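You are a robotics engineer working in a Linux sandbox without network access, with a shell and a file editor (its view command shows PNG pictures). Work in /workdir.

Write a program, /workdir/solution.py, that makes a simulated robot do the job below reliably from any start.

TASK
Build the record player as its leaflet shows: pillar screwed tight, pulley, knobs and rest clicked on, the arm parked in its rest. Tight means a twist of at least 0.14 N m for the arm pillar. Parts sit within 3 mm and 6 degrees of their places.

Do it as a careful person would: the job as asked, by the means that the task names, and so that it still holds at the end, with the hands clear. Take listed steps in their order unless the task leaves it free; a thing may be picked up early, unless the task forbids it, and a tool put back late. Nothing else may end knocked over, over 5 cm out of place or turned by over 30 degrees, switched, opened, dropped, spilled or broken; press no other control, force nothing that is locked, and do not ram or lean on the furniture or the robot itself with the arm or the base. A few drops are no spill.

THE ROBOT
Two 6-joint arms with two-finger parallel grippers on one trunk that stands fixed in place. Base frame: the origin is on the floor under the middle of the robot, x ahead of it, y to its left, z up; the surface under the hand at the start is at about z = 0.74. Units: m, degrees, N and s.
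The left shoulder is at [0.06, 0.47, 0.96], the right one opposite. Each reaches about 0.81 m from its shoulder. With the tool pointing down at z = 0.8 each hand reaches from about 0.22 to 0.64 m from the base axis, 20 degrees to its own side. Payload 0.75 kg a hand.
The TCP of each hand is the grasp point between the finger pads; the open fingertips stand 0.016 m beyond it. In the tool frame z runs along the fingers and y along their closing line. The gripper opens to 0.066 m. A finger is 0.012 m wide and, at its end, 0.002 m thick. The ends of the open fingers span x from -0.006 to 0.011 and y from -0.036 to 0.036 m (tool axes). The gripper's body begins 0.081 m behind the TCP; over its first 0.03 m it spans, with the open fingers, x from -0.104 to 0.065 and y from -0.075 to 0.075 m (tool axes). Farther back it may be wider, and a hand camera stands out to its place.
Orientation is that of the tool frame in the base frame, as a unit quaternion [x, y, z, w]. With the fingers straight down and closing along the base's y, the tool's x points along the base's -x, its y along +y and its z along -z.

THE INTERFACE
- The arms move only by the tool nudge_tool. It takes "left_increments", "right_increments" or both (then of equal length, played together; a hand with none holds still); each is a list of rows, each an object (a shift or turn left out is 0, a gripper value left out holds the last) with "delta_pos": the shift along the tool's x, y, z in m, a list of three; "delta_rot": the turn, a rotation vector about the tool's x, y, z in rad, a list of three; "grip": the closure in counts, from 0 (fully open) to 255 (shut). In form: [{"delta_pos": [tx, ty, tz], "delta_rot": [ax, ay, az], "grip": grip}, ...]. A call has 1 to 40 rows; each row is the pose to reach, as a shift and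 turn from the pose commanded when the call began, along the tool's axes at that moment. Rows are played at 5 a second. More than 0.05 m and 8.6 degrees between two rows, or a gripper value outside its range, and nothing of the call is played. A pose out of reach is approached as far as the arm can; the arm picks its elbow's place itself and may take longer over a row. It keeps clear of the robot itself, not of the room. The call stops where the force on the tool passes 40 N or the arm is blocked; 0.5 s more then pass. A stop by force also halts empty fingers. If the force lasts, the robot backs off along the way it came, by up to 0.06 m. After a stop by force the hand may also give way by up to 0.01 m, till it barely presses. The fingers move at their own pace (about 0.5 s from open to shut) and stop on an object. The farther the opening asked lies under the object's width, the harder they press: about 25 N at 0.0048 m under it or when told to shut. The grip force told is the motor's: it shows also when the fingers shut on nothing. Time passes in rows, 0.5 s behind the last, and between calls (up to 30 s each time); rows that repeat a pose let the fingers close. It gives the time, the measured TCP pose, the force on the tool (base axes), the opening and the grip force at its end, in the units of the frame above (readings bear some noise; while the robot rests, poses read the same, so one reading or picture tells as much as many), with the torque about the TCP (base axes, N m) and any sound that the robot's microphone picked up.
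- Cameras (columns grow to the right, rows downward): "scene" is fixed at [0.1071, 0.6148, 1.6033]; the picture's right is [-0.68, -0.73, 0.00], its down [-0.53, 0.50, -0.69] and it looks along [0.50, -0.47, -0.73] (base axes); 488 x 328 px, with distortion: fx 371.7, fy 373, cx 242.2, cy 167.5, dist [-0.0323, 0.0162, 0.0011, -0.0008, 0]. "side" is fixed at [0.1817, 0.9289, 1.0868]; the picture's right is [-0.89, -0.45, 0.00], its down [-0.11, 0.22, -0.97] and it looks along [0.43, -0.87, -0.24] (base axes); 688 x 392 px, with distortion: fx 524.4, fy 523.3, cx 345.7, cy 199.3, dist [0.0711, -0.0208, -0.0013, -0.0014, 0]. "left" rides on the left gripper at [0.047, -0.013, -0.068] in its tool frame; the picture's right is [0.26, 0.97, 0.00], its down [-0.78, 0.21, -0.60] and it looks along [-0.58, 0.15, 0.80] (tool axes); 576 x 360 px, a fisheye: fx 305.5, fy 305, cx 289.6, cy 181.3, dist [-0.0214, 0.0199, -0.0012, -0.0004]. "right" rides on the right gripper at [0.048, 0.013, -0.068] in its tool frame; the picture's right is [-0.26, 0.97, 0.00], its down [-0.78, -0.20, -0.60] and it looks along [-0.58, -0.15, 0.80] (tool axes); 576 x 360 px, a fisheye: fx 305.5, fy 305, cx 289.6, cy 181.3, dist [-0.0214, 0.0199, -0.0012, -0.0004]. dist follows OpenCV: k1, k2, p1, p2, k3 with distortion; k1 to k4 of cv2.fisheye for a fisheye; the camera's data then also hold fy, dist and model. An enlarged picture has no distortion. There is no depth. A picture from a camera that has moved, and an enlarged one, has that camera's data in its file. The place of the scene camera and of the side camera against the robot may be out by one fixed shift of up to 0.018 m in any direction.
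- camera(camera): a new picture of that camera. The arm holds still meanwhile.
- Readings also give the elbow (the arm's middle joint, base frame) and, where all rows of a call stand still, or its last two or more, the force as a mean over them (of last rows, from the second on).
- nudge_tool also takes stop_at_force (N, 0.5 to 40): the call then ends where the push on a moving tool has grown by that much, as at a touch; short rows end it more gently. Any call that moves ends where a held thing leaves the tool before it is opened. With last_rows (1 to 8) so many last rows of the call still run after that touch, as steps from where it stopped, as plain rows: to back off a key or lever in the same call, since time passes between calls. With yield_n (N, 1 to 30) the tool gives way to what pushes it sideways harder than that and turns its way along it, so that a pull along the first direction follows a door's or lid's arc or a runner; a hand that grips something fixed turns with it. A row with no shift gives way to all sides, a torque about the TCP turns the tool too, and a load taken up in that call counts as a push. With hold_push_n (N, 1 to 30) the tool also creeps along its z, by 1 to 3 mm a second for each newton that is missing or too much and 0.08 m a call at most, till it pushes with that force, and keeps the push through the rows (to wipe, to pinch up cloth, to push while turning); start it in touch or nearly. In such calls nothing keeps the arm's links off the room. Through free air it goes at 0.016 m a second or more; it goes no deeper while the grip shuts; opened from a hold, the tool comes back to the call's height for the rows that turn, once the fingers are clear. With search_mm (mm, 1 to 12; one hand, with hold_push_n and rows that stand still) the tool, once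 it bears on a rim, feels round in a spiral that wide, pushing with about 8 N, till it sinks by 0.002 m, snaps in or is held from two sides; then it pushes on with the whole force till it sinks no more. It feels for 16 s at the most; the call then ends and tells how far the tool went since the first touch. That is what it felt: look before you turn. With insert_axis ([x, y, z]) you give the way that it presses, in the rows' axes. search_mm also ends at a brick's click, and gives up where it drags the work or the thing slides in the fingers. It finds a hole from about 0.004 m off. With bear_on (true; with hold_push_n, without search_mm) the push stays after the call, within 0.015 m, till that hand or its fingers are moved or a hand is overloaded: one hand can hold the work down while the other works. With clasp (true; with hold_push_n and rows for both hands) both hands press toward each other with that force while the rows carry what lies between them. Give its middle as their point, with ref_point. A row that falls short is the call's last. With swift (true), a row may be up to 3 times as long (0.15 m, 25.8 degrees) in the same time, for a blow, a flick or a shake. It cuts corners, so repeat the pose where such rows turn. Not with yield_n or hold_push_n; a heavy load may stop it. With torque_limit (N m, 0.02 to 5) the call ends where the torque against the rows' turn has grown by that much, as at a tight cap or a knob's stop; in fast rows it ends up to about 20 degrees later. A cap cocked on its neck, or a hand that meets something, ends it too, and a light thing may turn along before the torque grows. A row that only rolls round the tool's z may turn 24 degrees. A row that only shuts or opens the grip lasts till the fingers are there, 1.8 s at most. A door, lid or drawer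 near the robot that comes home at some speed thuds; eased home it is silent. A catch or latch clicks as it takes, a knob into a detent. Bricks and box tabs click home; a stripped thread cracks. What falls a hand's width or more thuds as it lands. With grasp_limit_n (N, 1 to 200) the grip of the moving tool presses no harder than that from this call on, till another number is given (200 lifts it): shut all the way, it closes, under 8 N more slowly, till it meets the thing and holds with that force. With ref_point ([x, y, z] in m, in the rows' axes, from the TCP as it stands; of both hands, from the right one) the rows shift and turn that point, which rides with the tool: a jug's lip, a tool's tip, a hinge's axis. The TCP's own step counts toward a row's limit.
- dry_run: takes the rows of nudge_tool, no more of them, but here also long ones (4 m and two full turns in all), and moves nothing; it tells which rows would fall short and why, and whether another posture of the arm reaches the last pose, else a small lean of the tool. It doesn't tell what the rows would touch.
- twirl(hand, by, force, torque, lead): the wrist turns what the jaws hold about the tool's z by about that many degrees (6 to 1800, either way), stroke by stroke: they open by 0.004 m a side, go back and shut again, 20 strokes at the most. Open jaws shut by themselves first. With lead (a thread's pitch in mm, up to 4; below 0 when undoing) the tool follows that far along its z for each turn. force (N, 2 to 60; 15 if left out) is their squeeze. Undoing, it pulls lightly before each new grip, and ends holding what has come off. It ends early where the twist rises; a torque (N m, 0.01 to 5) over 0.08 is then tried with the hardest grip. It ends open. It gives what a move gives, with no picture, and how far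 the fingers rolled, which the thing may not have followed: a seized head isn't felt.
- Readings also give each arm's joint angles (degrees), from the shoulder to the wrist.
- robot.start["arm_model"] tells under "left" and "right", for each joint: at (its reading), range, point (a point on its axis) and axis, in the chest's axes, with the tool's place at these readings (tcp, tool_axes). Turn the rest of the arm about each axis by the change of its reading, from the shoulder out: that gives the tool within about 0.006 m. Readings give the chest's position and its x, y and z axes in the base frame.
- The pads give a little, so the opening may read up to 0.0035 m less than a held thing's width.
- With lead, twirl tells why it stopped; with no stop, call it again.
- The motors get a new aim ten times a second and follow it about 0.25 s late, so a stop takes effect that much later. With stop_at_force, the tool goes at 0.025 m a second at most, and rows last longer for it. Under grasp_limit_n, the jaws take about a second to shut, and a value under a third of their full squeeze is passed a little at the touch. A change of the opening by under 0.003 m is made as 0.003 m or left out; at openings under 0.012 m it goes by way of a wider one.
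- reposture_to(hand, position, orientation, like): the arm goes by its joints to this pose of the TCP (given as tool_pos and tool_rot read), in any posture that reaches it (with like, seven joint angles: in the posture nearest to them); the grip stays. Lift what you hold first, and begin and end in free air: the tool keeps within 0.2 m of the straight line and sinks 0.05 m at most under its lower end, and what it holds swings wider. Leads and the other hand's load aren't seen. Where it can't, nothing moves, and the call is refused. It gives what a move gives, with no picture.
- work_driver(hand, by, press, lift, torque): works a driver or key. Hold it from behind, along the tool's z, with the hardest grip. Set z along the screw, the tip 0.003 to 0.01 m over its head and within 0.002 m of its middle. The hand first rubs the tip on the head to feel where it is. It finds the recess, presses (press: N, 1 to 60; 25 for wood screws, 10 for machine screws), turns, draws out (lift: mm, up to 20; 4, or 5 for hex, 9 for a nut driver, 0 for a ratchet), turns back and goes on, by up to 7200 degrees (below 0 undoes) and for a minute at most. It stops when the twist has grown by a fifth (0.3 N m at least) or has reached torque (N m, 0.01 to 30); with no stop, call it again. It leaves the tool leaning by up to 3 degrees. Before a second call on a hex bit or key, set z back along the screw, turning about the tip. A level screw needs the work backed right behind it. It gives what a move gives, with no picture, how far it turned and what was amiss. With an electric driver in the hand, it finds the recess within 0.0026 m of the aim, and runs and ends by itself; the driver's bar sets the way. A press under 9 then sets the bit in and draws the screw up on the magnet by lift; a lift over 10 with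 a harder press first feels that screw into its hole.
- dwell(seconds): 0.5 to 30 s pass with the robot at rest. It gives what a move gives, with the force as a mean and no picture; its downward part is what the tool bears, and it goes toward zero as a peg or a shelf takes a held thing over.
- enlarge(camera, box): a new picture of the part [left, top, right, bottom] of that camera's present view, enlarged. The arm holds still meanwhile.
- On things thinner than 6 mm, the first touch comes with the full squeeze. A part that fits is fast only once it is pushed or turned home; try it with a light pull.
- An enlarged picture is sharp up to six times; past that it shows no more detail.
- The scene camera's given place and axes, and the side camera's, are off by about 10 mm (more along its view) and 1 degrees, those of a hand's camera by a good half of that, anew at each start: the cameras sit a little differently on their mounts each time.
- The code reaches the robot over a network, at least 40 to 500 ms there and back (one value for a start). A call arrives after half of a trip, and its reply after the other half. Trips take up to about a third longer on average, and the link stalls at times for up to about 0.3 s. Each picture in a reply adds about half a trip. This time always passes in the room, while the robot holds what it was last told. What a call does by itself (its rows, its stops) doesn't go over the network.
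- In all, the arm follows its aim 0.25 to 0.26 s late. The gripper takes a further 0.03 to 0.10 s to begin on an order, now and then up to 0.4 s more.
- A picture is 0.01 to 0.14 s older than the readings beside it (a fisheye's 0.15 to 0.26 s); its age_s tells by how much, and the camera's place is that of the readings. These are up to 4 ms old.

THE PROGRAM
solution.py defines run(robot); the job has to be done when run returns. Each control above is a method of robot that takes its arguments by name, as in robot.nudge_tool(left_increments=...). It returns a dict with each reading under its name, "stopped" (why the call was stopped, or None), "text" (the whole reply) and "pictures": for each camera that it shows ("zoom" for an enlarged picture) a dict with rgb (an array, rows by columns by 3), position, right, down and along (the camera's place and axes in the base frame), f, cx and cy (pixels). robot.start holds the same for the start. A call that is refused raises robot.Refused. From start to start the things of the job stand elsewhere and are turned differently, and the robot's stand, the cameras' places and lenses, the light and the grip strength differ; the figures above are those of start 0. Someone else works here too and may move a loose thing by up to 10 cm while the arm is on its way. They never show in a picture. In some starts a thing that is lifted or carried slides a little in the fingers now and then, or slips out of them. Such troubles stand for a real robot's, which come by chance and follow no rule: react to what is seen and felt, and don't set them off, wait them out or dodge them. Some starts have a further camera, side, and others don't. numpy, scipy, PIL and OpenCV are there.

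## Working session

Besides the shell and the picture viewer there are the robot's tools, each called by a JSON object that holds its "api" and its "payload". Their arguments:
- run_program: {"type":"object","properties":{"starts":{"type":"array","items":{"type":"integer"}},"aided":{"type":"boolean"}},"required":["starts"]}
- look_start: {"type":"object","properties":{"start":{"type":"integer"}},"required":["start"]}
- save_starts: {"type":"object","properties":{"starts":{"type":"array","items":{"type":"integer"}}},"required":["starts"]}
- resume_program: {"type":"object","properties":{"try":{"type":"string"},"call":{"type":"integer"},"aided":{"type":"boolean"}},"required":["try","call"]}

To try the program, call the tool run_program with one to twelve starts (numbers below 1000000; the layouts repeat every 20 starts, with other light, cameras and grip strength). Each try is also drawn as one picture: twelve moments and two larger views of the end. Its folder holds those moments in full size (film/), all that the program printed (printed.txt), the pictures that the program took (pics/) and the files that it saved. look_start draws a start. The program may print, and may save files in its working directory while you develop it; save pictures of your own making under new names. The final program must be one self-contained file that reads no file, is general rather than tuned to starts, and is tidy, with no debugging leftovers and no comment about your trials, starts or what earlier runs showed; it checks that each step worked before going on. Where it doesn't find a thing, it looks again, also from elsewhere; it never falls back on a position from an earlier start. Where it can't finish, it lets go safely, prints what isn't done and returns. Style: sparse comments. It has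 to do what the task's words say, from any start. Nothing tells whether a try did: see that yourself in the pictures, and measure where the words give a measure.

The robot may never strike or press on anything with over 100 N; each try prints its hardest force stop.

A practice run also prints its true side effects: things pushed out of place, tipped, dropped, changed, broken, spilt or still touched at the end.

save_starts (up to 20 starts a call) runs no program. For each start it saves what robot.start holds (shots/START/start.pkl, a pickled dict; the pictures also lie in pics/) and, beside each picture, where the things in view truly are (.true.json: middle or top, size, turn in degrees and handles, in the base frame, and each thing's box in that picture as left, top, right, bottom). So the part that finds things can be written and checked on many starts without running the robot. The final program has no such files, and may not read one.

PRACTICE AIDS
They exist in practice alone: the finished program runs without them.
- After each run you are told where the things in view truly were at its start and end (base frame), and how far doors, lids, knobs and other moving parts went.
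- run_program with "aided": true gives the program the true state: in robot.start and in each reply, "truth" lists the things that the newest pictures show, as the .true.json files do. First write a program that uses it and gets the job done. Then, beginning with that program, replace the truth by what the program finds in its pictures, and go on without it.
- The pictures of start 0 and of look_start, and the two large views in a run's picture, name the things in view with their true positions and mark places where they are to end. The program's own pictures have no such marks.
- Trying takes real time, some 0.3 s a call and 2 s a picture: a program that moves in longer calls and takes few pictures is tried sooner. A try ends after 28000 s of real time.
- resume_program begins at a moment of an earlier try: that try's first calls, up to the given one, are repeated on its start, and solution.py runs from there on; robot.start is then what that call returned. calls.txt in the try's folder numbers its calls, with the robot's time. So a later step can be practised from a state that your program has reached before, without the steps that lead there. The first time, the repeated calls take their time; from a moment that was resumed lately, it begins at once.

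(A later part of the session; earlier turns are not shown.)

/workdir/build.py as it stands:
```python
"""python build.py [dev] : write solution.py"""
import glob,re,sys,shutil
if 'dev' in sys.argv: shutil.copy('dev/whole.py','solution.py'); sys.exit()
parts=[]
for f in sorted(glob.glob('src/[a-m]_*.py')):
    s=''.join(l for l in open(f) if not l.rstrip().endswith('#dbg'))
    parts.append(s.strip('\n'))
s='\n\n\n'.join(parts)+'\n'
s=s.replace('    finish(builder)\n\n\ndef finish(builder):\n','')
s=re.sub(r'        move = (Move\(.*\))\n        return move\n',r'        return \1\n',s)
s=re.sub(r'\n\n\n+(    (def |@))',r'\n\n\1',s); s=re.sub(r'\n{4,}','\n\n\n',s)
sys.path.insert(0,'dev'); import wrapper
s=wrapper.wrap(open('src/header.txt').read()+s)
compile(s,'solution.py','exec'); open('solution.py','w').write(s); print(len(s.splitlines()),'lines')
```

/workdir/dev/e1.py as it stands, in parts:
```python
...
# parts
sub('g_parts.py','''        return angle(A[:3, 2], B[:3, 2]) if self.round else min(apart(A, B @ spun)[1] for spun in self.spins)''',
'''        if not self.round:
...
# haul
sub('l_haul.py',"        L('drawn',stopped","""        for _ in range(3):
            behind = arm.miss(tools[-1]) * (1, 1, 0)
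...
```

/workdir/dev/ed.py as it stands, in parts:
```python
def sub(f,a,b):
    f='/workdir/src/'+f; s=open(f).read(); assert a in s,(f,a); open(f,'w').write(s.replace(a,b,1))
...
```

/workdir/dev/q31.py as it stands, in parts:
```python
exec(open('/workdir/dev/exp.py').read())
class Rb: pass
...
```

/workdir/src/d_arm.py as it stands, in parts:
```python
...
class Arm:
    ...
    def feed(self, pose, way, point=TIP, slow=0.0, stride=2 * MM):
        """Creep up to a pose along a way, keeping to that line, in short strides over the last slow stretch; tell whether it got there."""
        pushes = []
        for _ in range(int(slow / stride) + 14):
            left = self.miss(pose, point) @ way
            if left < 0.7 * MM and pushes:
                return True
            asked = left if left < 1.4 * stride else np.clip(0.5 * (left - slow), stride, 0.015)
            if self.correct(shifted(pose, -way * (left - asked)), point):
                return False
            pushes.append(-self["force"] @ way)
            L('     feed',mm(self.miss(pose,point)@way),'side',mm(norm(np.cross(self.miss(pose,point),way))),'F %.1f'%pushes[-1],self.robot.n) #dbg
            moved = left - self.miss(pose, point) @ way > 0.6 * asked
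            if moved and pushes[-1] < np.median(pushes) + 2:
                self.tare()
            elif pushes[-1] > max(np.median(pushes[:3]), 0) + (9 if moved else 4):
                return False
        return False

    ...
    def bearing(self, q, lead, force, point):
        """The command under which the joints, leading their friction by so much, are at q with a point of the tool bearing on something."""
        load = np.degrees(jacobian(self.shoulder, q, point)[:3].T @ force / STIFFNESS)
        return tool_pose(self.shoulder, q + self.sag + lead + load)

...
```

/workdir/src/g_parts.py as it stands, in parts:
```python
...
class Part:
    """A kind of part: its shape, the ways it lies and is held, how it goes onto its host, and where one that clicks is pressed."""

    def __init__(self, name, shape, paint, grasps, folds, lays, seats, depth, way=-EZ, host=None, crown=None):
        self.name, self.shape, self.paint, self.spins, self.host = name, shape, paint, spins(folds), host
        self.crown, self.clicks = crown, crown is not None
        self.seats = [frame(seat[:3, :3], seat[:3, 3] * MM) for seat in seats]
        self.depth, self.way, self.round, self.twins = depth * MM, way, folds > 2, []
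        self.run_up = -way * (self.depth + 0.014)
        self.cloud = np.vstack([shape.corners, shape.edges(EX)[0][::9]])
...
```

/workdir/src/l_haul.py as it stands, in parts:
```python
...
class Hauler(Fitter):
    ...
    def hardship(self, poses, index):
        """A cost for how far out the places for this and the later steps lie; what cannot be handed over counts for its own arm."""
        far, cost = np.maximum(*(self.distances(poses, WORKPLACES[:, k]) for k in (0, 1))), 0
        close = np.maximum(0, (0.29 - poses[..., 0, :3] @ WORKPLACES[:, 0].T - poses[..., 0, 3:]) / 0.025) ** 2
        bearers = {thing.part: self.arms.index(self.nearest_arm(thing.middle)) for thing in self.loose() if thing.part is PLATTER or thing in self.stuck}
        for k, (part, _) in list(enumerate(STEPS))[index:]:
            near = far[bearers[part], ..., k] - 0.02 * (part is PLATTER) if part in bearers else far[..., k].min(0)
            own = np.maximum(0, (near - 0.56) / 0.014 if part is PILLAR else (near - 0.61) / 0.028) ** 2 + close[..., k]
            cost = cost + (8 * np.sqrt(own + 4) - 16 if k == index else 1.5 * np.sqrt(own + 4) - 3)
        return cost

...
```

```bash
cd /workdir && cat > /tmp/e.py <<'EOF'
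import sys; sys.path.insert(0,'/workdir/dev')
from ed import *
sub('d_arm.py','Creep up to a pose along a way, keeping to that line, in short strides over the last slow stretch; tell whether it got there.','Creep up to a pose along a way, in short strides over the last slow stretch; tell whether it got there.')
sub('d_arm.py','The command under which the joints, leading their friction by so much, are at q with a point of the tool bearing on something.','The command that holds the joints at q, so far ahead of their friction, while a point of the tool bears a force.')
sub('g_parts.py','A kind of part: its shape, the ways it lies and is held, how it goes onto its host, and where one that clicks is pressed.','A kind of part: its shape, how it lies, is held and goes onto its host, and where one that clicks is pressed.')
sub('l_haul.py','A cost for how far out the places for this and the later steps lie; what cannot be handed over counts for its own arm.','A cost for how far out the places of this and later steps lie; what cannot be handed over counts for its arm.')
EOF
python /tmp/e.py && python build.py && cp solution.py bak/solution_038_candidate.py && python build.py dev && cat solution.py && cat sm.sh && cat dev/chk.py
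```

```text
2294 lines
exec(open('/workdir/dev/exp.py').read())
whole=run
def run(robot): guarded(lambda: whole(robot))
#!/bin/bash
# sm.sh run starts... : troubles and ends
r=$1; shift
for s in "$@"; do echo "=== $s"; grep -E "^== CK STEP|TROUBLE|^END|CRASH|Error" runs/${r}_start$s/log.txt | sed -E 's/ +/ /g; s/== CK STEP ([0-9]) .* call ([0-9]+) t ([0-9]+).*/[\1@\2]/; s/!! TROUBLE [0-9None]+ (.*) call ([0-9]+) .*line ([0-9]+), in (.*)/!\1 @\2 (\4);/' | cut -c1-130 | tr '\n' ' '; echo; done
"""python dev/chk.py < text : residuals of the true end places against the finished player (rigid fit)."""
import re,sys,numpy as np
from scipy.spatial.transform import Rotation
N={'player plinth':(0,0,-13),'idler wheel':(-71,46.6,8),'turntable platter':(-39.8,5,23),'tone arm':(80.3,16,36.6),'balance weight':(80.3,76,41.6),'pickup head':(80.3,-65,39),
   'motor pulley':(-71,20.8,10),'arm pillar':(80.3,55,17),'arm rest':(80.3,-22.1,24)}
K=[(-104.8,-75.8,10),(30.1,-75.8,10)]
for line in sys.stdin:
    if not line.strip(): continue
    tag,rest=line.split(None,1)
    v=np.array([float(x) for x in re.findall(r'-?\d+\.?\d*',rest)]).reshape(-1,4)
    names=list(N)+['knob','knob']; best=None
    P=v[:,:3]*(1000 if v[0,2]<2 else 1)
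    for k in (K,K[::-1]):
        A=np.array(list(N.values())+k,float)
        R=Rotation.align_vectors(P-P.mean(0),A-A.mean(0))[0]; res=R.inv().apply(P-P.mean(0))-(A-A.mean(0))
        if best is None or np.abs(res).sum()<best[0]: best=(np.abs(res).sum(),res,R)
    res,R=best[1:]; d=np.linalg.norm(res,axis=1); yaw=(v[:,3]-v[0,3]+90)%180-90
    print(tag,'worst %.1f %s'%(d.max(),names[d.argmax()]),'| dz',' '.join('%.1f'%z for z in res[:,2]),'| yaw arm/weight/head/rest',yaw[[3,4,5,8]],'tilt %.1f'%np.degrees(np.arccos(R.as_matrix()[2,2])))
```

{"api": "run_program", "payload": {"starts": [232,237,204,201,211,215,202,207], "aided": true}}

```text
start 232: the program ran to its end; ended at 1254 s after 764 calls; force stops 0; side effects: none; picture: runs/038_start232/film.png
truly, at the start (base frame, m): player plinth middle [0.672, -0.129, 0.777], turned -5.0 degrees; idler wheel middle [0.415, 0.375, 0.753], turned 46.0 degrees; turntable platter middle [0.624, 0.193, 0.77], turned -96.0 degrees; tone arm middle [0.603, -0.299, 0.76], turned 73.0 degrees; balance weight middle [0.539, -0.412, 0.762], turned -96.0 degrees; pickup head middle [0.413, -0.283, 0.759], turned 64.0 degrees; motor pulley middle [0.521, 0.335, 0.757], turned 74.0 degrees; arm pillar middle [0.637, -0.408, 0.766], turned -28.0 degrees; arm rest middle [0.581, -0.46, 0.757], turned -41.0 degrees; control knob middle [0.435, 0.173, 0.758], turned -101.0 degrees; control knob middle [0.443, 0.299, 0.758], turned 179.0 degrees; green work board middle [0.543, -0.061, 0.754], turned -96.0 degrees
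truly, at the end (base frame, m): player plinth middle [0.483, -0.098, 0.779], turned -85.0 degrees; idler wheel middle [0.523, -0.023, 0.8], turned -148.0 degrees; turntable platter middle [0.485, -0.057, 0.815], turned -122.0 degrees; tone arm middle [0.506, -0.176, 0.828], turned -85.0 degrees; balance weight middle [0.565, -0.171, 0.834], turned -86.0 degrees; pickup head middle [0.425, -0.183, 0.831], turned -85.0 degrees; motor pulley middle [0.497, -0.025, 0.802], turned 60.0 degrees; arm pillar middle [0.545, -0.173, 0.809], turned -139.0 degrees; arm rest middle [0.468, -0.18, 0.816], turned -85.0 degrees; control knob middle [0.398, 0.0, 0.802], turned -112.0 degrees; control knob middle [0.41, -0.134, 0.802], turned -131.0 degrees
The record player is built.

start 237: the program ran to its end; ended at 1734 s after 765 calls; force stops 0; side effects: none; picture: runs/038_start237/film.png
truly, at the start (base frame, m): player plinth middle [0.672, -0.141, 0.777], turned 1.0 degrees; idler wheel middle [0.422, 0.239, 0.755], turned -137.0 degrees; turntable platter middle [0.619, 0.211, 0.77], turned -93.0 degrees; tone arm middle [0.423, -0.144, 0.758], turned -147.0 degrees; balance weight middle [0.561, -0.397, 0.762], turned -93.0 degrees; pickup head middle [0.411, -0.273, 0.759], turned 71.0 degrees; motor pulley middle [0.432, 0.147, 0.757], turned -6.0 degrees; arm pillar middle [0.509, 0.072, 0.766], turned 2.0 degrees; arm rest middle [0.42, -0.072, 0.757], turned -33.0 degrees; control knob middle [0.419, 0.375, 0.758], turned 121.0 degrees; control knob middle [0.482, 0.266, 0.758], turned 44.0 degrees; green work board middle [0.55, -0.046, 0.754], turned -93.0 degrees
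truly, at the end (base frame, m): player plinth middle [0.603, -0.136, 0.779], turned -35.0 degrees; idler wheel middle [0.467, 0.204, 0.755], turned -147.0 degrees; turntable platter middle [0.618, 0.21, 0.77], turned -93.0 degrees; tone arm middle [0.485, -0.441, 0.758], turned 177.0 degrees; balance weight middle [0.559, -0.397, 0.762], turned -93.0 degrees; pickup head middle [0.409, -0.273, 0.759], turned 71.0 degrees; motor pulley middle [0.513, 0.155, 0.757], turned 7.0 degrees; arm pillar middle [0.533, 0.318, 0.766], turned 30.0 degrees; arm rest middle [0.416, -0.322, 0.757], turned -8.0 degrees; control knob middle [0.419, 0.375, 0.758], turned 121.0 degrees; control knob middle [0.481, 0.266, 0.758], turned 44.0 degrees
Trying again: the plinth does not follow
Trying again: the plinth does not follow
Trying again: the plinth does not follow
Trying again: the grasp has missed
Trying again: the grasp has missed
Trying again: the grasp has missed
Trying again: the grasp has missed
Trying again: the grasp has missed
Trying again: the grasp has missed
Trying again: the grasp has missed
Trying again: the grasp has missed
Trying again: the grasp has missed
Trying again: the grasp has missed
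Trying again: the grasp has missed
Trying again: the grasp has missed
Trying again: the grasp has missed
Trying again: the grasp has missed
Trying again: the grasp has missed
Trying again: the grasp has missed
Trying again: the grasp has missed
Not fitted: pulley, idler wheel, knob, knob, platter, pillar, arm rest, tone arm, balance weight, pickup head

start 204: the program ran to its end; ended at 2023 s after 1015 calls; force stops 1, the hardest at 57 N; side effects: none; picture: runs/038_start204/film.png
truly, at the start (base frame, m): player plinth middle [0.567, -0.065, 0.779], turned -144.0 degrees; idler wheel middle [0.619, 0.359, 0.755], turned 7.0 degrees; turntable platter middle [0.64, 0.2, 0.77], turned -90.0 degrees; tone arm middle [0.641, -0.304, 0.758], turned 138.0 degrees; balance weight middle [0.615, -0.41, 0.762], turned -90.0 degrees; pickup head middle [0.433, -0.331, 0.759], turned 116.0 degrees; motor pulley middle [0.445, 0.203, 0.757], turned 45.0 degrees; arm pillar middle [0.493, -0.309, 0.766], turned -81.0 degrees; arm rest middle [0.41, -0.269, 0.754], turned 180.0 degrees; control knob middle [0.407, 0.305, 0.751], turned 92.0 degrees; control knob middle [0.441, 0.125, 0.758], turned -101.0 degrees; green work board middle [0.585, -0.06, 0.754], turned -90.0 degrees
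truly, at the end (base frame, m): player plinth middle [0.494, 0.018, 0.779], turned -145.0 degrees; idler wheel middle [0.578, 0.021, 0.8], turned -91.0 degrees; turntable platter middle [0.529, 0.037, 0.815], turned 73.0 degrees; tone arm middle [0.437, -0.041, 0.829], turned -145.0 degrees; balance weight middle [0.472, -0.09, 0.834], turned -145.0 degrees; pickup head middle [0.39, 0.025, 0.831], turned -143.0 degrees; motor pulley middle [0.564, 0.042, 0.802], turned 28.0 degrees; arm pillar middle [0.46, -0.073, 0.809], turned 91.0 degrees; arm rest middle [0.416, -0.01, 0.816], turned 36.0 degrees; control knob middle [0.425, 0.063, 0.802], turned -148.0 degrees; control knob middle [0.535, 0.141, 0.802], turned -140.0 degrees
Trying again: the knob is not home
Trying again: the platter does not go onto its place
Trying again: stopped in row 5 (left hand): the held thing left the tool; the commanded pose is now the measured one
Trying again: stopped in row 9 (left hand): the arm was blocked; the commanded pose is now the measured one
Trying again: the platter is no longer there
Trying again: stopped in row 15 (left hand): the arm was blocked; the commanded pose is now the measured one
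stopped in row 6 (left hand): the force on the tool passed its limit at 57 N (the readings are from after the stop); the commanded pose is now the measured one
Trying again: the platter is no longer there
Trying again: stopped in row 8 (right hand): the held thing left the tool; the commanded pose is now the measured one
The record player is built.

start 201: the program ran to its end; ended at 1951 s after 959 calls; force stops 0; side effects: none; picture: runs/038_start201/film.png
truly, at the start (base frame, m): player plinth middle [0.499, -0.08, 0.779], turned 177.0 degrees; idler wheel middle [0.42, 0.317, 0.755], turned 38.0 degrees; turntable platter middle [0.588, 0.239, 0.77], turned 1.0 degrees; tone arm middle [0.711, -0.241, 0.758], turned 71.0 degrees; balance weight middle [0.604, -0.416, 0.762], turned -89.0 degrees; pickup head middle [0.431, -0.348, 0.759], turned -112.0 degrees; motor pulley middle [0.478, 0.316, 0.757], turned -178.0 degrees; arm pillar middle [0.547, -0.366, 0.766], turned 118.0 degrees; arm rest middle [0.658, -0.141, 0.757], turned -170.0 degrees; control knob middle [0.415, 0.202, 0.758], turned 45.0 degrees; control knob middle [0.585, 0.359, 0.758], turned 31.0 degrees; green work board middle [0.566, -0.067, 0.754], turned -89.0 degrees
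truly, at the end (base frame, m): player plinth middle [0.421, -0.053, 0.777], turned -177.0 degrees; idler wheel middle [0.494, -0.096, 0.8], turned -33.0 degrees; turntable platter middle [0.46, -0.056, 0.814], turned -100.0 degrees; tone arm middle [0.341, -0.073, 0.824], turned -177.0 degrees; balance weight middle [0.344, -0.133, 0.829], turned -177.0 degrees; pickup head middle [0.336, 0.008, 0.826], turned -177.0 degrees; motor pulley middle [0.492, -0.07, 0.802], turned -166.0 degrees; arm pillar middle [0.343, -0.112, 0.805], turned 92.0 degrees; arm rest middle [0.339, -0.035, 0.811], turned 4.0 degrees; control knob middle [0.521, 0.028, 0.802], turned 61.0 degrees; control knob middle [0.386, 0.021, 0.798], turned -10.0 degrees
Trying again: the plinth is not to be found
Trying again: what the hand was to take is not there
Trying again: the pickup head is no longer there
The record player is built.

start 211: the program ran to its end; ended at 1423 s after 844 calls; force stops 0; side effects: none; picture: runs/038_start211/film.png
truly, at the start (base frame, m): player plinth middle [0.5, 0.09, 0.779], turned -90.0 degrees; idler wheel middle [0.364, 0.178, 0.753], turned 74.0 degrees; turntable platter middle [0.577, 0.392, 0.77], turned -40.0 degrees; tone arm middle [0.404, -0.148, 0.758], turned 155.0 degrees; balance weight middle [0.565, -0.26, 0.762], turned -90.0 degrees; pickup head middle [0.667, -0.079, 0.759], turned 36.0 degrees; motor pulley middle [0.631, 0.177, 0.757], turned 29.0 degrees; arm pillar middle [0.651, 0.129, 0.766], turned 83.0 degrees; arm rest middle [0.378, -0.029, 0.757], turned -176.0 degrees; control knob middle [0.442, 0.349, 0.758], turned 118.0 degrees; control knob middle [0.391, 0.293, 0.758], turned 139.0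 degrees; green work board middle [0.535, 0.09, 0.754], turned -90.0 degrees
truly, at the end (base frame, m): player plinth middle [0.423, 0.174, 0.779], turned -75.0 degrees; idler wheel middle [0.449, 0.255, 0.8], turned 146.0 degrees; turntable platter middle [0.417, 0.214, 0.815], turned -72.0 degrees; tone arm middle [0.46, 0.101, 0.828], turned -74.0 degrees; balance weight middle [0.517, 0.117, 0.834], turned -74.0 degrees; pickup head middle [0.382, 0.079, 0.831], turned -74.0 degrees; motor pulley middle [0.424, 0.248, 0.802], turned 8.0 degrees; arm pillar middle [0.497, 0.112, 0.809], turned 23.0 degrees; arm rest middle [0.423, 0.091, 0.816], turned -74.0 degrees; control knob middle [0.358, 0.125, 0.802], turned 103.0 degrees; control knob middle [0.322, 0.255, 0.802], turned 169.0 degrees
Trying again: stopped in row 11 (right hand): the held thing left the tool; the commanded pose is now the measured one
The record player is built.

start 215: the program ran to its end; ended at 1429 s after 873 calls; force stops 0; side effects: none; picture: runs/038_start215/film.png
truly, at the start (base frame, m): player plinth middle [0.621, 0.074, 0.779], turned -92.0 degrees; idler wheel middle [0.423, 0.23, 0.755], turned 54.0 degrees; turntable platter middle [0.614, 0.319, 0.77], turned -89.0 degrees; tone arm middle [0.582, -0.125, 0.76], turned -67.0 degrees; balance weight middle [0.604, -0.291, 0.762], turned -89.0 degrees; pickup head middle [0.413, -0.258, 0.759], turned 110.0 degrees; motor pulley middle [0.44, 0.439, 0.757], turned -61.0 degrees; arm pillar middle [0.555, -0.264, 0.766], turned 93.0 degrees; arm rest middle [0.629, -0.246, 0.757], turned 68.0 degrees; control knob middle [0.427, 0.281, 0.758], turned 169.0 degrees; control knob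 middle [0.602, 0.455, 0.758], turned -50.0 degrees; green work board middle [0.566, 0.058, 0.754], turned -89.0 degrees
truly, at the end (base frame, m): player plinth middle [0.437, 0.004, 0.779], turned -118.0 degrees; idler wheel middle [0.511, 0.046, 0.8], turned 27.0 degrees; turntable platter middle [0.46, 0.038, 0.815], turned -120.0 degrees; tone arm middle [0.414, -0.074, 0.829], turned -118.0 degrees; balance weight middle [0.467, -0.102, 0.834], turned -118.0 degrees; pickup head middle [0.342, -0.036, 0.831], turned -118.0 degrees; motor pulley middle [0.488, 0.058, 0.802], turned -64.0 degrees; arm pillar middle [0.449, -0.092, 0.809], turned -37.0 degrees; arm rest middle [0.38, -0.056, 0.816], turned -117.0 degrees; control knob middle [0.418, 0.133, 0.802], turned 155.0 degrees; control knob middle [0.356, 0.013, 0.802], turned -112.0 degrees
Trying again: the pulley is no longer there
Trying again: the knob is not home
Trying again: the arm rest is no longer there
The record player is built.

start 202: the program ran to its end; ended at 1348 s after 749 calls; force stops 0; side effects: none; picture: runs/038_start202/film.png
truly, at the start (base frame, m): player plinth middle [0.571, -0.079, 0.779], turned -178.0 degrees; idler wheel middle [0.544, 0.146, 0.755], turned 113.0 degrees; turntable platter middle [0.631, 0.294, 0.77], turned -59.0 degrees; tone arm middle [0.68, -0.29, 0.759], turned 93.0 degrees; balance weight middle [0.615, -0.41, 0.762], turned -90.0 degrees; pickup head middle [0.557, -0.457, 0.759], turned -93.0 degrees; motor pulley middle [0.511, -0.199, 0.757], turned -170.0 degrees; arm pillar middle [0.38, -0.387, 0.752], turned 112.0 degrees; arm rest middle [0.436, -0.312, 0.757], turned -105.0 degrees; control knob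 middle [0.474, 0.264, 0.758], turned -73.0 degrees; control knob middle [0.395, 0.063, 0.751], turned -92.0 degrees; green work board middle [0.585, -0.06, 0.754], turned -90.0 degrees
truly, at the end (base frame, m): player plinth middle [0.392, -0.069, 0.775], turned 179.0 degrees; idler wheel middle [0.461, -0.116, 0.8], turned 37.0 degrees; turntable platter middle [0.43, -0.074, 0.813], turned -105.0 degrees; tone arm middle [0.309, -0.084, 0.82], turned 180.0 degrees; balance weight middle [0.308, -0.143, 0.825], turned 180.0 degrees; pickup head middle [0.309, -0.002, 0.823], turned -180.0 degrees; motor pulley middle [0.462, -0.09, 0.802], turned 155.0 degrees; arm pillar middle [0.31, -0.123, 0.801], turned 24.0 degrees; arm rest middle [0.31, -0.046, 0.807], turned 0.0 degrees; control knob middle [0.362, 0.007, 0.796], turned -104.0 degrees; control knob middle [0.496, 0.006, 0.803], turned 21.0 degrees
The record player is built.

start 207: the program ran to its end; ended at 1750 s after 920 calls; force stops 0; side effects: none; picture: runs/038_start207/film.png
truly, at the start (base frame, m): player plinth middle [0.544, -0.012, 0.779], turned -164.0 degrees; idler wheel middle [0.394, 0.395, 0.755], turned -154.0 degrees; turntable platter middle [0.572, 0.234, 0.77], turned -73.0 degrees; tone arm middle [0.624, -0.284, 0.764], turned -98.0 degrees; balance weight middle [0.565, -0.36, 0.762], turned -90.0 degrees; pickup head middle [0.647, -0.386, 0.759], turned -83.0 degrees; motor pulley middle [0.362, 0.079, 0.746], turned -90.0 degrees; arm pillar middle [0.494, -0.305, 0.766], turned 123.0 degrees; arm rest middle [0.385, -0.278, 0.757], turned 96.0 degrees; control knob middle [0.418, 0.282, 0.758], turned 18.0 degrees; control knob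 middle [0.358, 0.182, 0.753], turned 16.0 degrees; green work board middle [0.535, -0.01, 0.754], turned -90.0 degrees
truly, at the end (base frame, m): player plinth middle [0.355, -0.062, 0.776], turned -180.0 degrees; idler wheel middle [0.424, -0.109, 0.801], turned 86.0 degrees; turntable platter middle [0.392, -0.067, 0.814], turned -117.0 degrees; tone arm middle [0.272, -0.078, 0.82], turned -180.0 degrees; balance weight middle [0.271, -0.138, 0.825], turned -180.0 degrees; pickup head middle [0.272, 0.003, 0.823], turned -179.0 degrees; motor pulley middle [0.424, -0.083, 0.803], turned -172.0 degrees; arm pillar middle [0.273, -0.118, 0.801], turned 19.0 degrees; arm rest middle [0.272, -0.041, 0.808], turned -178.0 degrees; control knob middle [0.323, 0.014, 0.796], turned -13.0 degrees; control knob middle [0.458, 0.014, 0.805], turned 79.0 degrees
Trying again: there is no way to take the pulley
Trying again: the fingers are blocked
Trying again: the fingers are blocked
Trying again: the grasp has missed
Trying again: the fingers are blocked
Trying again: the grasp has missed
Trying again: the grasp has missed
Trying again: the grasp has missed
The record player is built.
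```

```bash
cd /workdir && ./sm.sh 038 237 204 207 && cat lg.sh seg.sh && grep -n "TROUBLE" runs/038_start237/log.txt | cut -c1-160 | head -8
```

```text
=== 237
!the plinth does not follow @152 (bring_near); !the plinth does not follow @280 (bring_near); !the plinth does not follow @299 (bring_near); !the grasp has missed @313 (clench); !the grasp has missed @370 (clench); !the grasp has missed @386 (clench); !the grasp has missed @402 (clench); !the grasp has missed @419 (clench); !the grasp has missed @483 (clench); !the grasp has missed @500 (clench); !the grasp has missed @516 (clench); !the grasp has missed @532 (clench); !the grasp has missed @596 (clench); !the grasp has missed @613 (clench); !the grasp has missed @629 (clench); !the grasp has missed @645 (clench); !the grasp has missed @705 (clench); !the grasp has missed @726 (clench); !the grasp has missed @742 (clench); !the grasp has missed @761 (clench); END ['pulley', 'idler wheel', 'knob', 'knob', 'platter', 'pillar', 'arm rest', 'tone arm', 'balance weight', 'pickup head'] t 1733 
=== 204
[0@152] [1@203] [2@247] !the knob is not home @327 (fit); [3@352] !the platter does not go onto its place @384 (mount); !stopped in row 5 (left hand): the held thing left the tool; the commanded pose is now the measured one @421 (ensure); !stopped in row 9 (left hand): the arm was blocked; the commanded pose is now the measured one @452 (ensure); !the platter is no longer there @465 (locate); !stopped in row 15 (left hand): the arm was blocked; the commanded pose is now the measured one @520 (ensure); !the platter is no longer there @559 (locate); [4@619] [5@701] !stopped in row 8 (right hand): the held thing left the tool; the commanded pose is now the measured one @719 (ensure); [6@806] [7@901] [8@951] [9@1002] END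 [] t 2022.9 cpu 280.92555895 
=== 207
!there is no way to take the pulley @116 (plan); !the fingers are blocked @149 (seize); !the fingers are blocked @165 (seize); [0@236] [1@278] !the grasp has missed @293 (clench); !the fingers are blocked @311 (seize); !the grasp has missed @328 (clench); !the grasp has missed @348 (clench); !the grasp has missed @405 (clench); [2@454] [3@497] [4@546] [5@634] [6@760] [7@808] [8@860] [9@907] END [] t 1749.5 cpu 262.812103635 
#!/bin/bash
# lg.sh run start [tail]
grep -vE "^     feed|^(left|right) [0-9] met|^  File|^    +[~^a-z]|Traceback|^  push|^ion" runs/$1_start$2/log.txt | sed -E 's/ +/ /g; s/\[ /[/g; s/ \]/]/g; s/stopped in row ([0-9]+) \([a-z]+ hand\): (.{22})[^;]*;[a-z ]* one/STOP r\1 \2/' | cut -c1-170 | tail -n ${3:-12}
#!/bin/bash
# seg.sh run start fromcall tocall
grep -vE "^     feed|^(left|right) [0-9] met|^  File|^    +[~^a-z]|Traceback|^  push|^ion" runs/$1_start$2/log.txt | sed -E 's/np.float32\(([0-9.]+)\)/\1/g; s/ +/ /g; s/\[ /[/g; s/ \]/]/g; s/stopped in row ([0-9]+) \([a-z]+ hand\): (.{22})[^;]*;[a-z ]* one/STOP r\1 \2/; s/ cpu [0-9]+ mem [0-9]+//' | cut -c1-150 | awk -v a=$3 -v b=$4 '/^== CK/{for(i=1;i<NF;i++) if($i=="call") c=$(i+1)} c>=a{print} c>=b{exit}'
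143:!! TROUBLE 0 the plinth does not follow call 152 l.py", line 168, in bring_near
256:!! TROUBLE 0 the plinth does not follow call 280 l.py", line 168, in bring_near
275:!! TROUBLE 0 the plinth does not follow call 299 l.py", line 168, in bring_near
290:!! TROUBLE 0 the grasp has missed call 313 _hands.py", line 32, in clench
347:!! TROUBLE 0 the grasp has missed call 370 _hands.py", line 32, in clench
361:!! TROUBLE 0 the grasp has missed call 386 _hands.py", line 32, in clench
375:!! TROUBLE 0 the grasp has missed call 402 _hands.py", line 32, in clench
390:!! TROUBLE 0 the grasp has missed call 419 _hands.py", line 32, in clench
```

View /workdir/runs/038_start237/film.png

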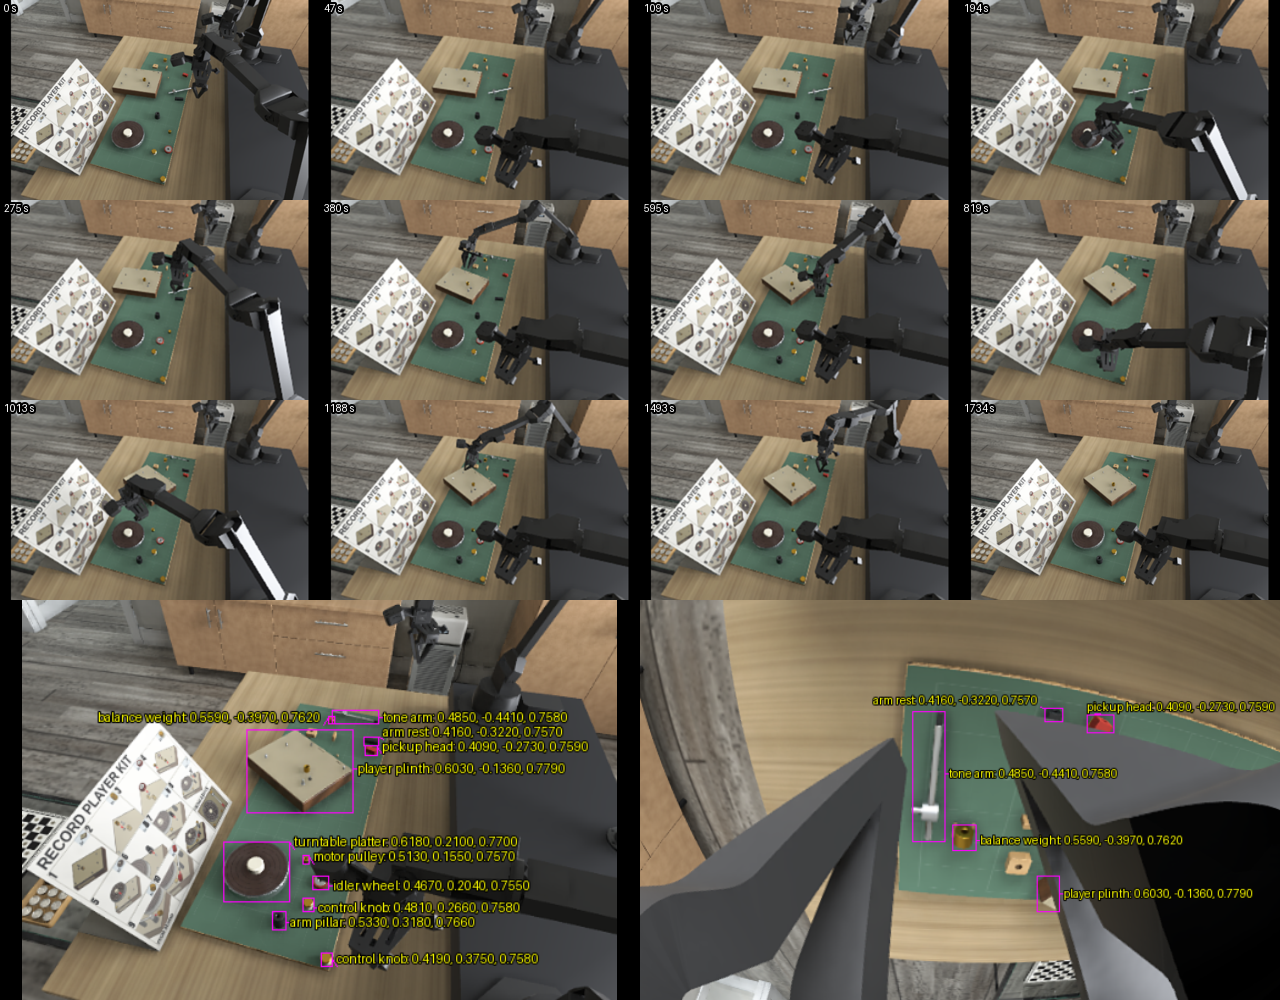

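```bash
cd /workdir && ./seg.sh 038 237 120 420 | grep -v "^ *locate\|^survey\|recog" | cut -c1-170 | head -150
```

```text
== CK drawn call 136 t 371
PULL 0 gain 19.5 [30.1 -75.8 0.] right [-40.1 -15.8] -13 deg [] climbs
pregrasp met 0.73 [-0.6 -0. 0.3] [0.1 0.2 -0.1] 34
at grasp True [2.1 1.7 -0.3] [0.8 -0.3 -0.1]
drawn STOP r4 the held thing left th asked [-46.8 -7.4 10.8] got [-9.4 6.8 12.9] skew 32 tilt 38 F [-1.4 0.9 -1.4] w 0.0 148
find plinth met 0.70 [-2.5 -7.8 -0.1] [-0.2 -0. 10.4] 35
moved [-0.4 -0.6 -0.] [0. 0. -0.1]
!! TROUBLE 0 the plinth does not follow call 152 l.py", line 168, in bring_near
== CK trouble call 152 t 398
find plinth met 0.69 [0.1 -0.1 0.] [-0. 0. 0.] 36
PULL 0 gain 19.2 [30.1 -75.8 0.] right [-40.2 -15.9] -13 deg [] climbs
pregrasp met 0.85 [-0.3 1.7 -0.3] [0.7 0.8 -0.1] 37
at grasp True [-0.2 -2.5 0.3] [-1.2 0.7 -0.3]
drawn None asked [-47.4 -8.1 13.1] got [-45.6 -7.9 7.3] skew 32 tilt 31 F [15.7 5.8 -6.8] w 0.0055 166
find plinth met 0.71 [3.7 1.4 1.4] [0.5 -1.2 -3.4] 38
moved [-22.4 -20.9 0.7] [0.6 -1.2 -13.9]
== CK drawn call 172 t 438
PULL 0 gain 7.1 [80.3 -22.1 0.] right [-180.7 186.7] -3 deg ['pulley', 'pillar', 'arm rest'] climbs
plan pulley left goal cost 0.0 0.0 0.0 w14/22 tilt 1 0
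pregrasp met 0.91 [0.5 -0. -0.3] [-0.1 -0.1 -0.] 41
at grasp True [0.7 -1. -0.1] [0. -0.2 0.1]
held met 0.81 [-0.2 1. 0.2] [0.2 -0.1 -0.2] w 0.0128 42
held met 0.80 [-0.1 0.1 0.3] [-0.1 0.1 -0.] w 0.0128 43
== CK drawn call 203 t 496
PULL 0 gain 11.8 [80.3 -22.1 0.] right [-180.7 186.7] -3 deg ['pillar', 'arm rest'] climbs
plan pillar left goal cost 0.4 0.0 0.0 w22/30 tilt 1 0
pregrasp met 0.80 [1.1 0.7 -1.5] [0.7 0.2 0.] 46
at grasp True [1. 0.5 2.5] [-0.2 -0.4 0.1]
held met 0.57 [1.1 0.7 -3.1] [-0.4 0.4 -1.1] w 0.0209 47
held met 0.75 [-0.6 0.5 2.2] [0.8 -0. -0.7] w 0.0209 48
== CK drawn call 234 t 554
PULL 0 gain 16.8 [80.3 -22.1 0.] right [-180.7 186.7] -3 deg ['arm rest'] climbs
plan arm rest right stage [0.397 -0.315 0.757] z90 cost 0.0 0.0 5.0 w14/22 tilt 1 0
pregrasp met 0.88 [-0.1 -0.3 -0.2] [0.4 0.3 -2.4] 51
at grasp True [0.3 0.5 -0.4] [-0.8 -0.8 0.]
held met 0.71 [-0.1 0.3 -0.2] [-0.2 0.1 -0.4] w 0.013 52
held met 0.81 [0.3 0.1 -0.2] [0.2 1.2 -0.1] w 0.0128 53
== CK drawn call 264 t 616
PULL 0 gain 21.8 [80.3 -22.1 0.] right [-180.7 186.7] -3 deg [] climbs
pregrasp met 0.70 [-2.7 0.4 0.1] [1.3 -0. 1.1] 54
at grasp True [0.4 1.4 -0.3] [0.9 -1.4 0.]
drawn STOP r8 the held thing left th asked [-34.1 36.7 10.4] got [-38. 54.6 19.7] skew 1 tilt 33 F [0.8 1.3 -1.5] w 0.0 276
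find plinth met 0.68 [54.6 -26.7 0.4] [-0.1 -0.1 -0.9] 55
moved [-6.9 -1. 0.4] [-0.1 -0.1 -1.3]
!! TROUBLE 0 the plinth does not follow call 280 l.py", line 168, in bring_near
== CK trouble call 280 t 642
find plinth met 0.70 [0.6 -0. -0.3] [0.1 0.1 0.] 56
PULL 0 gain 20.6 [80.3 -22.1 0.] right [-178.3 188.5] -5 deg [] climbs
pregrasp met 0.73 [-3. 0.6 -0.7] [0.8 0.5 0.8] 57
at grasp True [-0.2 -1.3 0.3] [-0.5 1.4 -0.]
drawn STOP r7 the held thing left th asked [-34.4 36.4 11.4] got [-32.7 50. 20.3] skew 2 tilt 32 F [1.7 1.1 -2.3] w 0.0 295
find plinth met 0.70 [51.1 -25. 0.2] [-0.1 -0.1 0.1] 58
moved [-3.9 -0.8 0.2] [-0.1 -0.1 -0.5]
!! TROUBLE 0 the plinth does not follow call 299 l.py", line 168, in bring_near
== CK trouble call 299 t 681
find plinth met 0.70 [0.4 0.3 -0.3] [0. 0.1 0.] 59
PULL 0 gain 19.9 [80.3 -22.1 0.] right [-177.2 189.2] -6 deg [] climbs
pregrasp met 0.74 [-1.1 2. -1.6] [1.4 -0.3 0.8] 60
at grasp True [0.6 0.1 -0.5] [-0.5 -1.1 0.]
!! TROUBLE 0 the grasp has missed call 313 _hands.py", line 32, in clench
== CK trouble call 313 t 702
find plinth met 0.70 [0.3 0.3 0.] [0.1 -0.1 -0.] 61
brown [('tter', 0.76, 2)]
 found platter [617.1 225.3 770.5] tilt 1 0.76 62
red [('head', 0.81, 2), ('heel', 0.79, 2), ('heel', 0.5, 2)]
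 found pickup head [413.7 -268.1 763.5] tilt 4 0.81 63
 found idler wheel [465.2 217. 758.3] tilt 5 0.79 64
brass [('lley', 0.83, 2), ('ight', 0.79, 2), ('knob', 0.75, 2), ('knob', 0.7, 2), ('knob', 0.68, 2), ('lley', 0.67, 2), ('lley', 0.61, 2), ('ight', 0.
 found pulley [514.1 167.7 750.2] tilt 3 0.83 65
 found balance weight [565.6 -389.7 763.4] tilt 85 0.79 66
 found knob [477.7 278.2 762.4] tilt 2 0.75 67
 found knob [415.5 386.2 758.5] tilt 4 0.70 68
black [('rest', 0.79, 2), ('llar', 0.73, 2), ('rest', 0.65, 1), ('rest', 0.63, 2), ('llar', 0.63, 1), ('rest', 0.5, 1), ('llar', 0.45, 2)]
 found arm rest [421.4 -316.3 757.7] tilt 89 0.79 69
 found pillar [528.8 331. 767.7] tilt 4 0.73 70
grey [(' arm', 0.85, 2), (' arm', 0.58, 1), (' arm', 0.47, 1)]
 found tone arm [492.7 -436.1 757.5] tilt 90 0.85 71
PULL 0 gain 20.2 [80.3 -22.1 0.] right [-177.2 189.2] -6 deg [] climbs
pregrasp met 0.70 [-1.1 1.9 -1.4] [1.3 0. 0.7] 82
at grasp True [0.3 0.3 -0.3] [-0.5 -1.1 -0.2]
!! TROUBLE 0 the grasp has missed call 370 _hands.py", line 32, in clench
== CK trouble call 370 t 859
find plinth met 0.69 [-0.1 -0.1 0.1] [-0.1 0.1 0.] 83
PULL 0 gain 20.2 [80.3 -22.1 0.] right [-177.2 189.1] -6 deg [] climbs
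pregrasp met 0.68 [-1.3 1.8 -1.6] [1.3 -0. 0.6] 84
at grasp True [0.1 0.4 -0.5] [-0.5 -1.4 0.]
!! TROUBLE 0 the grasp has missed call 386 _hands.py", line 32, in clench
== CK trouble call 386 t 886
find plinth met 0.70 [-0.2 0.3 -0.] [0. -0.1 0.] 85
PULL 0 gain 20.3 [80.3 -22.1 0.] right [-177.3 189.1] -6 deg [] climbs
pregrasp met 0.71 [-1.2 1.8 -1.2] [1.4 -0.2 0.7] 86
at grasp True [-0.2 0.5 -0.1] [-0.3 -1.2 0.1]
!! TROUBLE 0 the grasp has missed call 402 _hands.py", line 32, in clench
== CK trouble call 402 t 912
find plinth met 0.71 [-0. -0.2 -0.] [-0. 0. 0.] 87
PULL 0 gain 20.2 [80.3 -22.1 0.] right [-177.3 189.1] -6 deg [] climbs
pregrasp met 0.68 [-0.9 1.8 -1.8] [1.3 0.1 1.] 88
at grasp True [-0.6 -0. -0.6] [-0.8 -1.4 -0.1]
!! TROUBLE 0 the grasp has missed call 419 _hands.py", line 32, in clench
== CK trouble call 419 t 940
find plinth met 0.70 [-0. -0.4 0.] [-0. 0. -0.2] 89
brown [('tter', 0.69, 2)]
 found platter [619.1 223.5 772.5] tilt 1 0.69 90
red [('head', 0.82, 2), ('heel', 0.69, 2), ('heel', 0.48, 2)]
 found pickup head [413.5 -268. 764.] tilt 4 0.82 91
 found idler wheel [466.3 216.7 753.3] tilt 3 0.69 92
brass [('lley', 0.84, 2), ('ight', 0.79, 2), ('knob', 0.71, 2), ('knob', 0.69, 2), ('knob', 0.62, 2), ('lley', 0.61, 2), ('lley', 0.6, 2), ('ight', 0.
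 found pulley [514.2 167.6 749.8] tilt 3 0.84 93
 found balance weight [565.8 -388.6 763.] tilt 95 0.79 94
 found knob [480.8 279.1 756.8] tilt 8 0.71 95
 found knob [415.2 386.1 758.8] tilt 5 0.69 96
black [('rest', 0.78, 2), ('llar', 0.74, 2), ('rest', 0.63, 2), ('rest', 0.49, 1), ('llar', 0.45, 2)]
 found arm rest [421.5 -316.3 758.] tilt 88 0.78 97
 found pillar [530.5 331.9 766.9] tilt 1 0.74 98
grey [(' arm', 0.86, 2), (' arm', 0.58, 1), (' arm', 0.44, 1)]
 found tone arm [492.9 -436.2 757.5] tilt 90 0.86 99
PULL 0 gain 19.8 [80.3 -22.1 0.] right [-176.9 189.4] -6 deg [] climbs
pregrasp met 0.73 [-1.5 1.5 -1.2] [1.5 -0.6 0.7] 114
at grasp True [0.1 2.6 0.2] [-0.6 -1.3 -0.1]
!! TROUBLE 0 the grasp has missed call 483 _hands.py", line 32, in clench
== CK trouble call 483 t 1119
```

```bash
cd /workdir && cat dev/exp.py | head -150; grep -n "#dbg" src/j_hands.py src/l_haul.py src/m_job.py | cut -c1-260
```

```text
exec(open('/workdir/dev/p1.py').read().split("if __name__")[0])
def resume(robot,run,n):
    spy=Spy(robot,n); j=load(f'/workdir/runs/{run}/ck_{n}.pkl',spy)
    R=j.arms[0].readings; old=[a.read() for a in j.arms]; R.update(spy.dwell(seconds=0.5))
    for o,a in zip(old,j.arms): a.command=a.read()@inv(o)@a.command
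    return j
def guarded(f):
    try: f()
    except Exception: L('CRASH',traceback.format_exc()[-900:])
src/j_hands.py:13:        L('pregrasp met %.2f'%met,dpose(pose,found),show(view,[(shape,found)],'pre')) #dbg
src/j_hands.py:20:        L('at grasp',arrived,dpose(tool,arm.pose)) #dbg
src/j_hands.py:57:        L('held met %.2f'%best[1],dpose(view.tool@pads,best[0]) if best[1] else '','w',arm['width'],show(view,[(shape,best[0] if best[1] else view.tool@pads),(finger_edges(arm.pinch),view.tool)],'held')) #dbg
src/l_haul.py:144:        L('drawn',stopped,'asked',mm(tools[-1][:3,3]-before[:3,3]),'got',mm(arm.pose[:3,3]-before[:3,3]),'skew %.0f tilt %.0f'%(np.degrees(np.arccos(abs(before[:3,1]@way))),angle(before[:3,2],-EZ)),'F',arm['force'],'w',arm['width'],self.robot
src/l_haul.py:150:        L('moved',dpose(start,self.plinth)) #dbg
src/l_haul.py:163:            L('PULL',index,'gain %.1f'%pull.gain,mm(pull.handle.point),move.arm.side,mm(pull.path[-1][:2,3]-pull.path[0][:2,3]),'%.0f deg'%wrap(heading(pull.path[-1][:3,0])-heading(pull.path[0][:3,0])),[t.part.name for t in pull.blockers],'cl
src/l_haul.py:169:            checkpoint(self,'drawn') #dbg
src/m_job.py:58:                    checkpoint(self,'surveyed') #dbg
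src/m_job.py:65:                    checkpoint(self,'STEP %d %s'%(index,STEPS[index][0].name)) #dbg
src/m_job.py:74:                L('!! TROUBLE',index,error,'call',self.robot.n,[l.strip() for l in traceback.format_exc().splitlines() if ', in ' in l][-1][-30:]) #dbg
src/m_job.py:75:                checkpoint(self,'trouble') #dbg
src/m_job.py:79:    robot = Spy(robot) #dbg
src/m_job.py:94:    verdict(builder) #dbg
src/m_job.py:95:    L('END',left,'t',builder.robot.t,'cpu',time.process_time()) #dbg
```

```bash
cd /workdir && ls runs/038_start237 | head -20; sed -n '/^#* *31[0-4] /p' runs/038_start237/calls.txt | cut -c1-250; grep -n "" runs/038_start237/texts.txt | sed -n 1,30p | cut -c1-200
```

```text
calls.txt
ck_107.pkl
ck_136.pkl
ck_152.pkl
ck_172.pkl
ck_203.pkl
ck_234.pkl
ck_264.pkl
ck_280.pkl
ck_299.pkl
ck_313.pkl
ck_370.pkl
ck_386.pkl
ck_402.pkl
ck_419.pkl
ck_483.pkl
ck_500.pkl
ck_516.pkl
ck_532.pkl
ck_596.pkl
310 698.5 s nudge_tool
311 699.6 s nudge_tool
312 700.9 s nudge_tool
313 702.0 s nudge_tool
314 703.4 s nudge_tool
1:--- 1 nudge_tool {'left_increments': 16}
2:t: 4.0
3:left_tool_pos: [0.33, 0.4193, 0.9986]
4:left_tool_rot: [0.174, 0.985, -0.007, 0.0]
5:left_force: [2.6, 0.1, 0.6]
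6:left_mean force: [2.6, -0.4, 1.15]
7:left_torque: [0.04, 0.07, -0.02]
8:left_width: 0.066
9:left_gripper_force: 0.0
10:left_joint angles: [10.1, -14.6, 0.0, 117.5, 0.8, 77.0, -10.1]
11:left_elbow: [0.0421, 0.473, 1.2649]
12:right_tool_pos: [0.2693, -0.104, 1.0787]
13:right_tool_rot: [-0.003, 1.0, -0.004, -0.003]
14:right_force: [1.2, 1.8, 1.9]
15:right_mean force: [1.37, 1.92, 1.55]
16:right_torque: [-0.07, -0.01, 0.02]
17:right_width: 0.066
18:right_gripper_force: 0.1
19:right_joint angles: [60.2, 13.2, 0.0, 69.1, 0.1, 98.3, 59.8]
20:right_elbow: [0.1229, -0.36, 1.238]
21:left joints allow a turn about the tool's z of: [160.0, -180.0]
22:chest position: [-0.0001, -0.0, 0.9599]
23:chest axes: [[1.0, 0.0, 0.0], [0.0, 1.0, 0.0], [0.0, 0.0, 1.0]]
24:--- 2 nudge_tool {'right_increments': 16}
25:t: 8.1
26:left_tool_pos: [0.3295, 0.4193, 0.9982]
27:left_tool_rot: [0.174, 0.985, -0.007, 0.0]
28:left_force: [1.4, -0.6, 0.3]
29:left_mean force: [2.66, -0.09, 0.35]
30:left_torque: [0.01, 0.07, -0.01]
```

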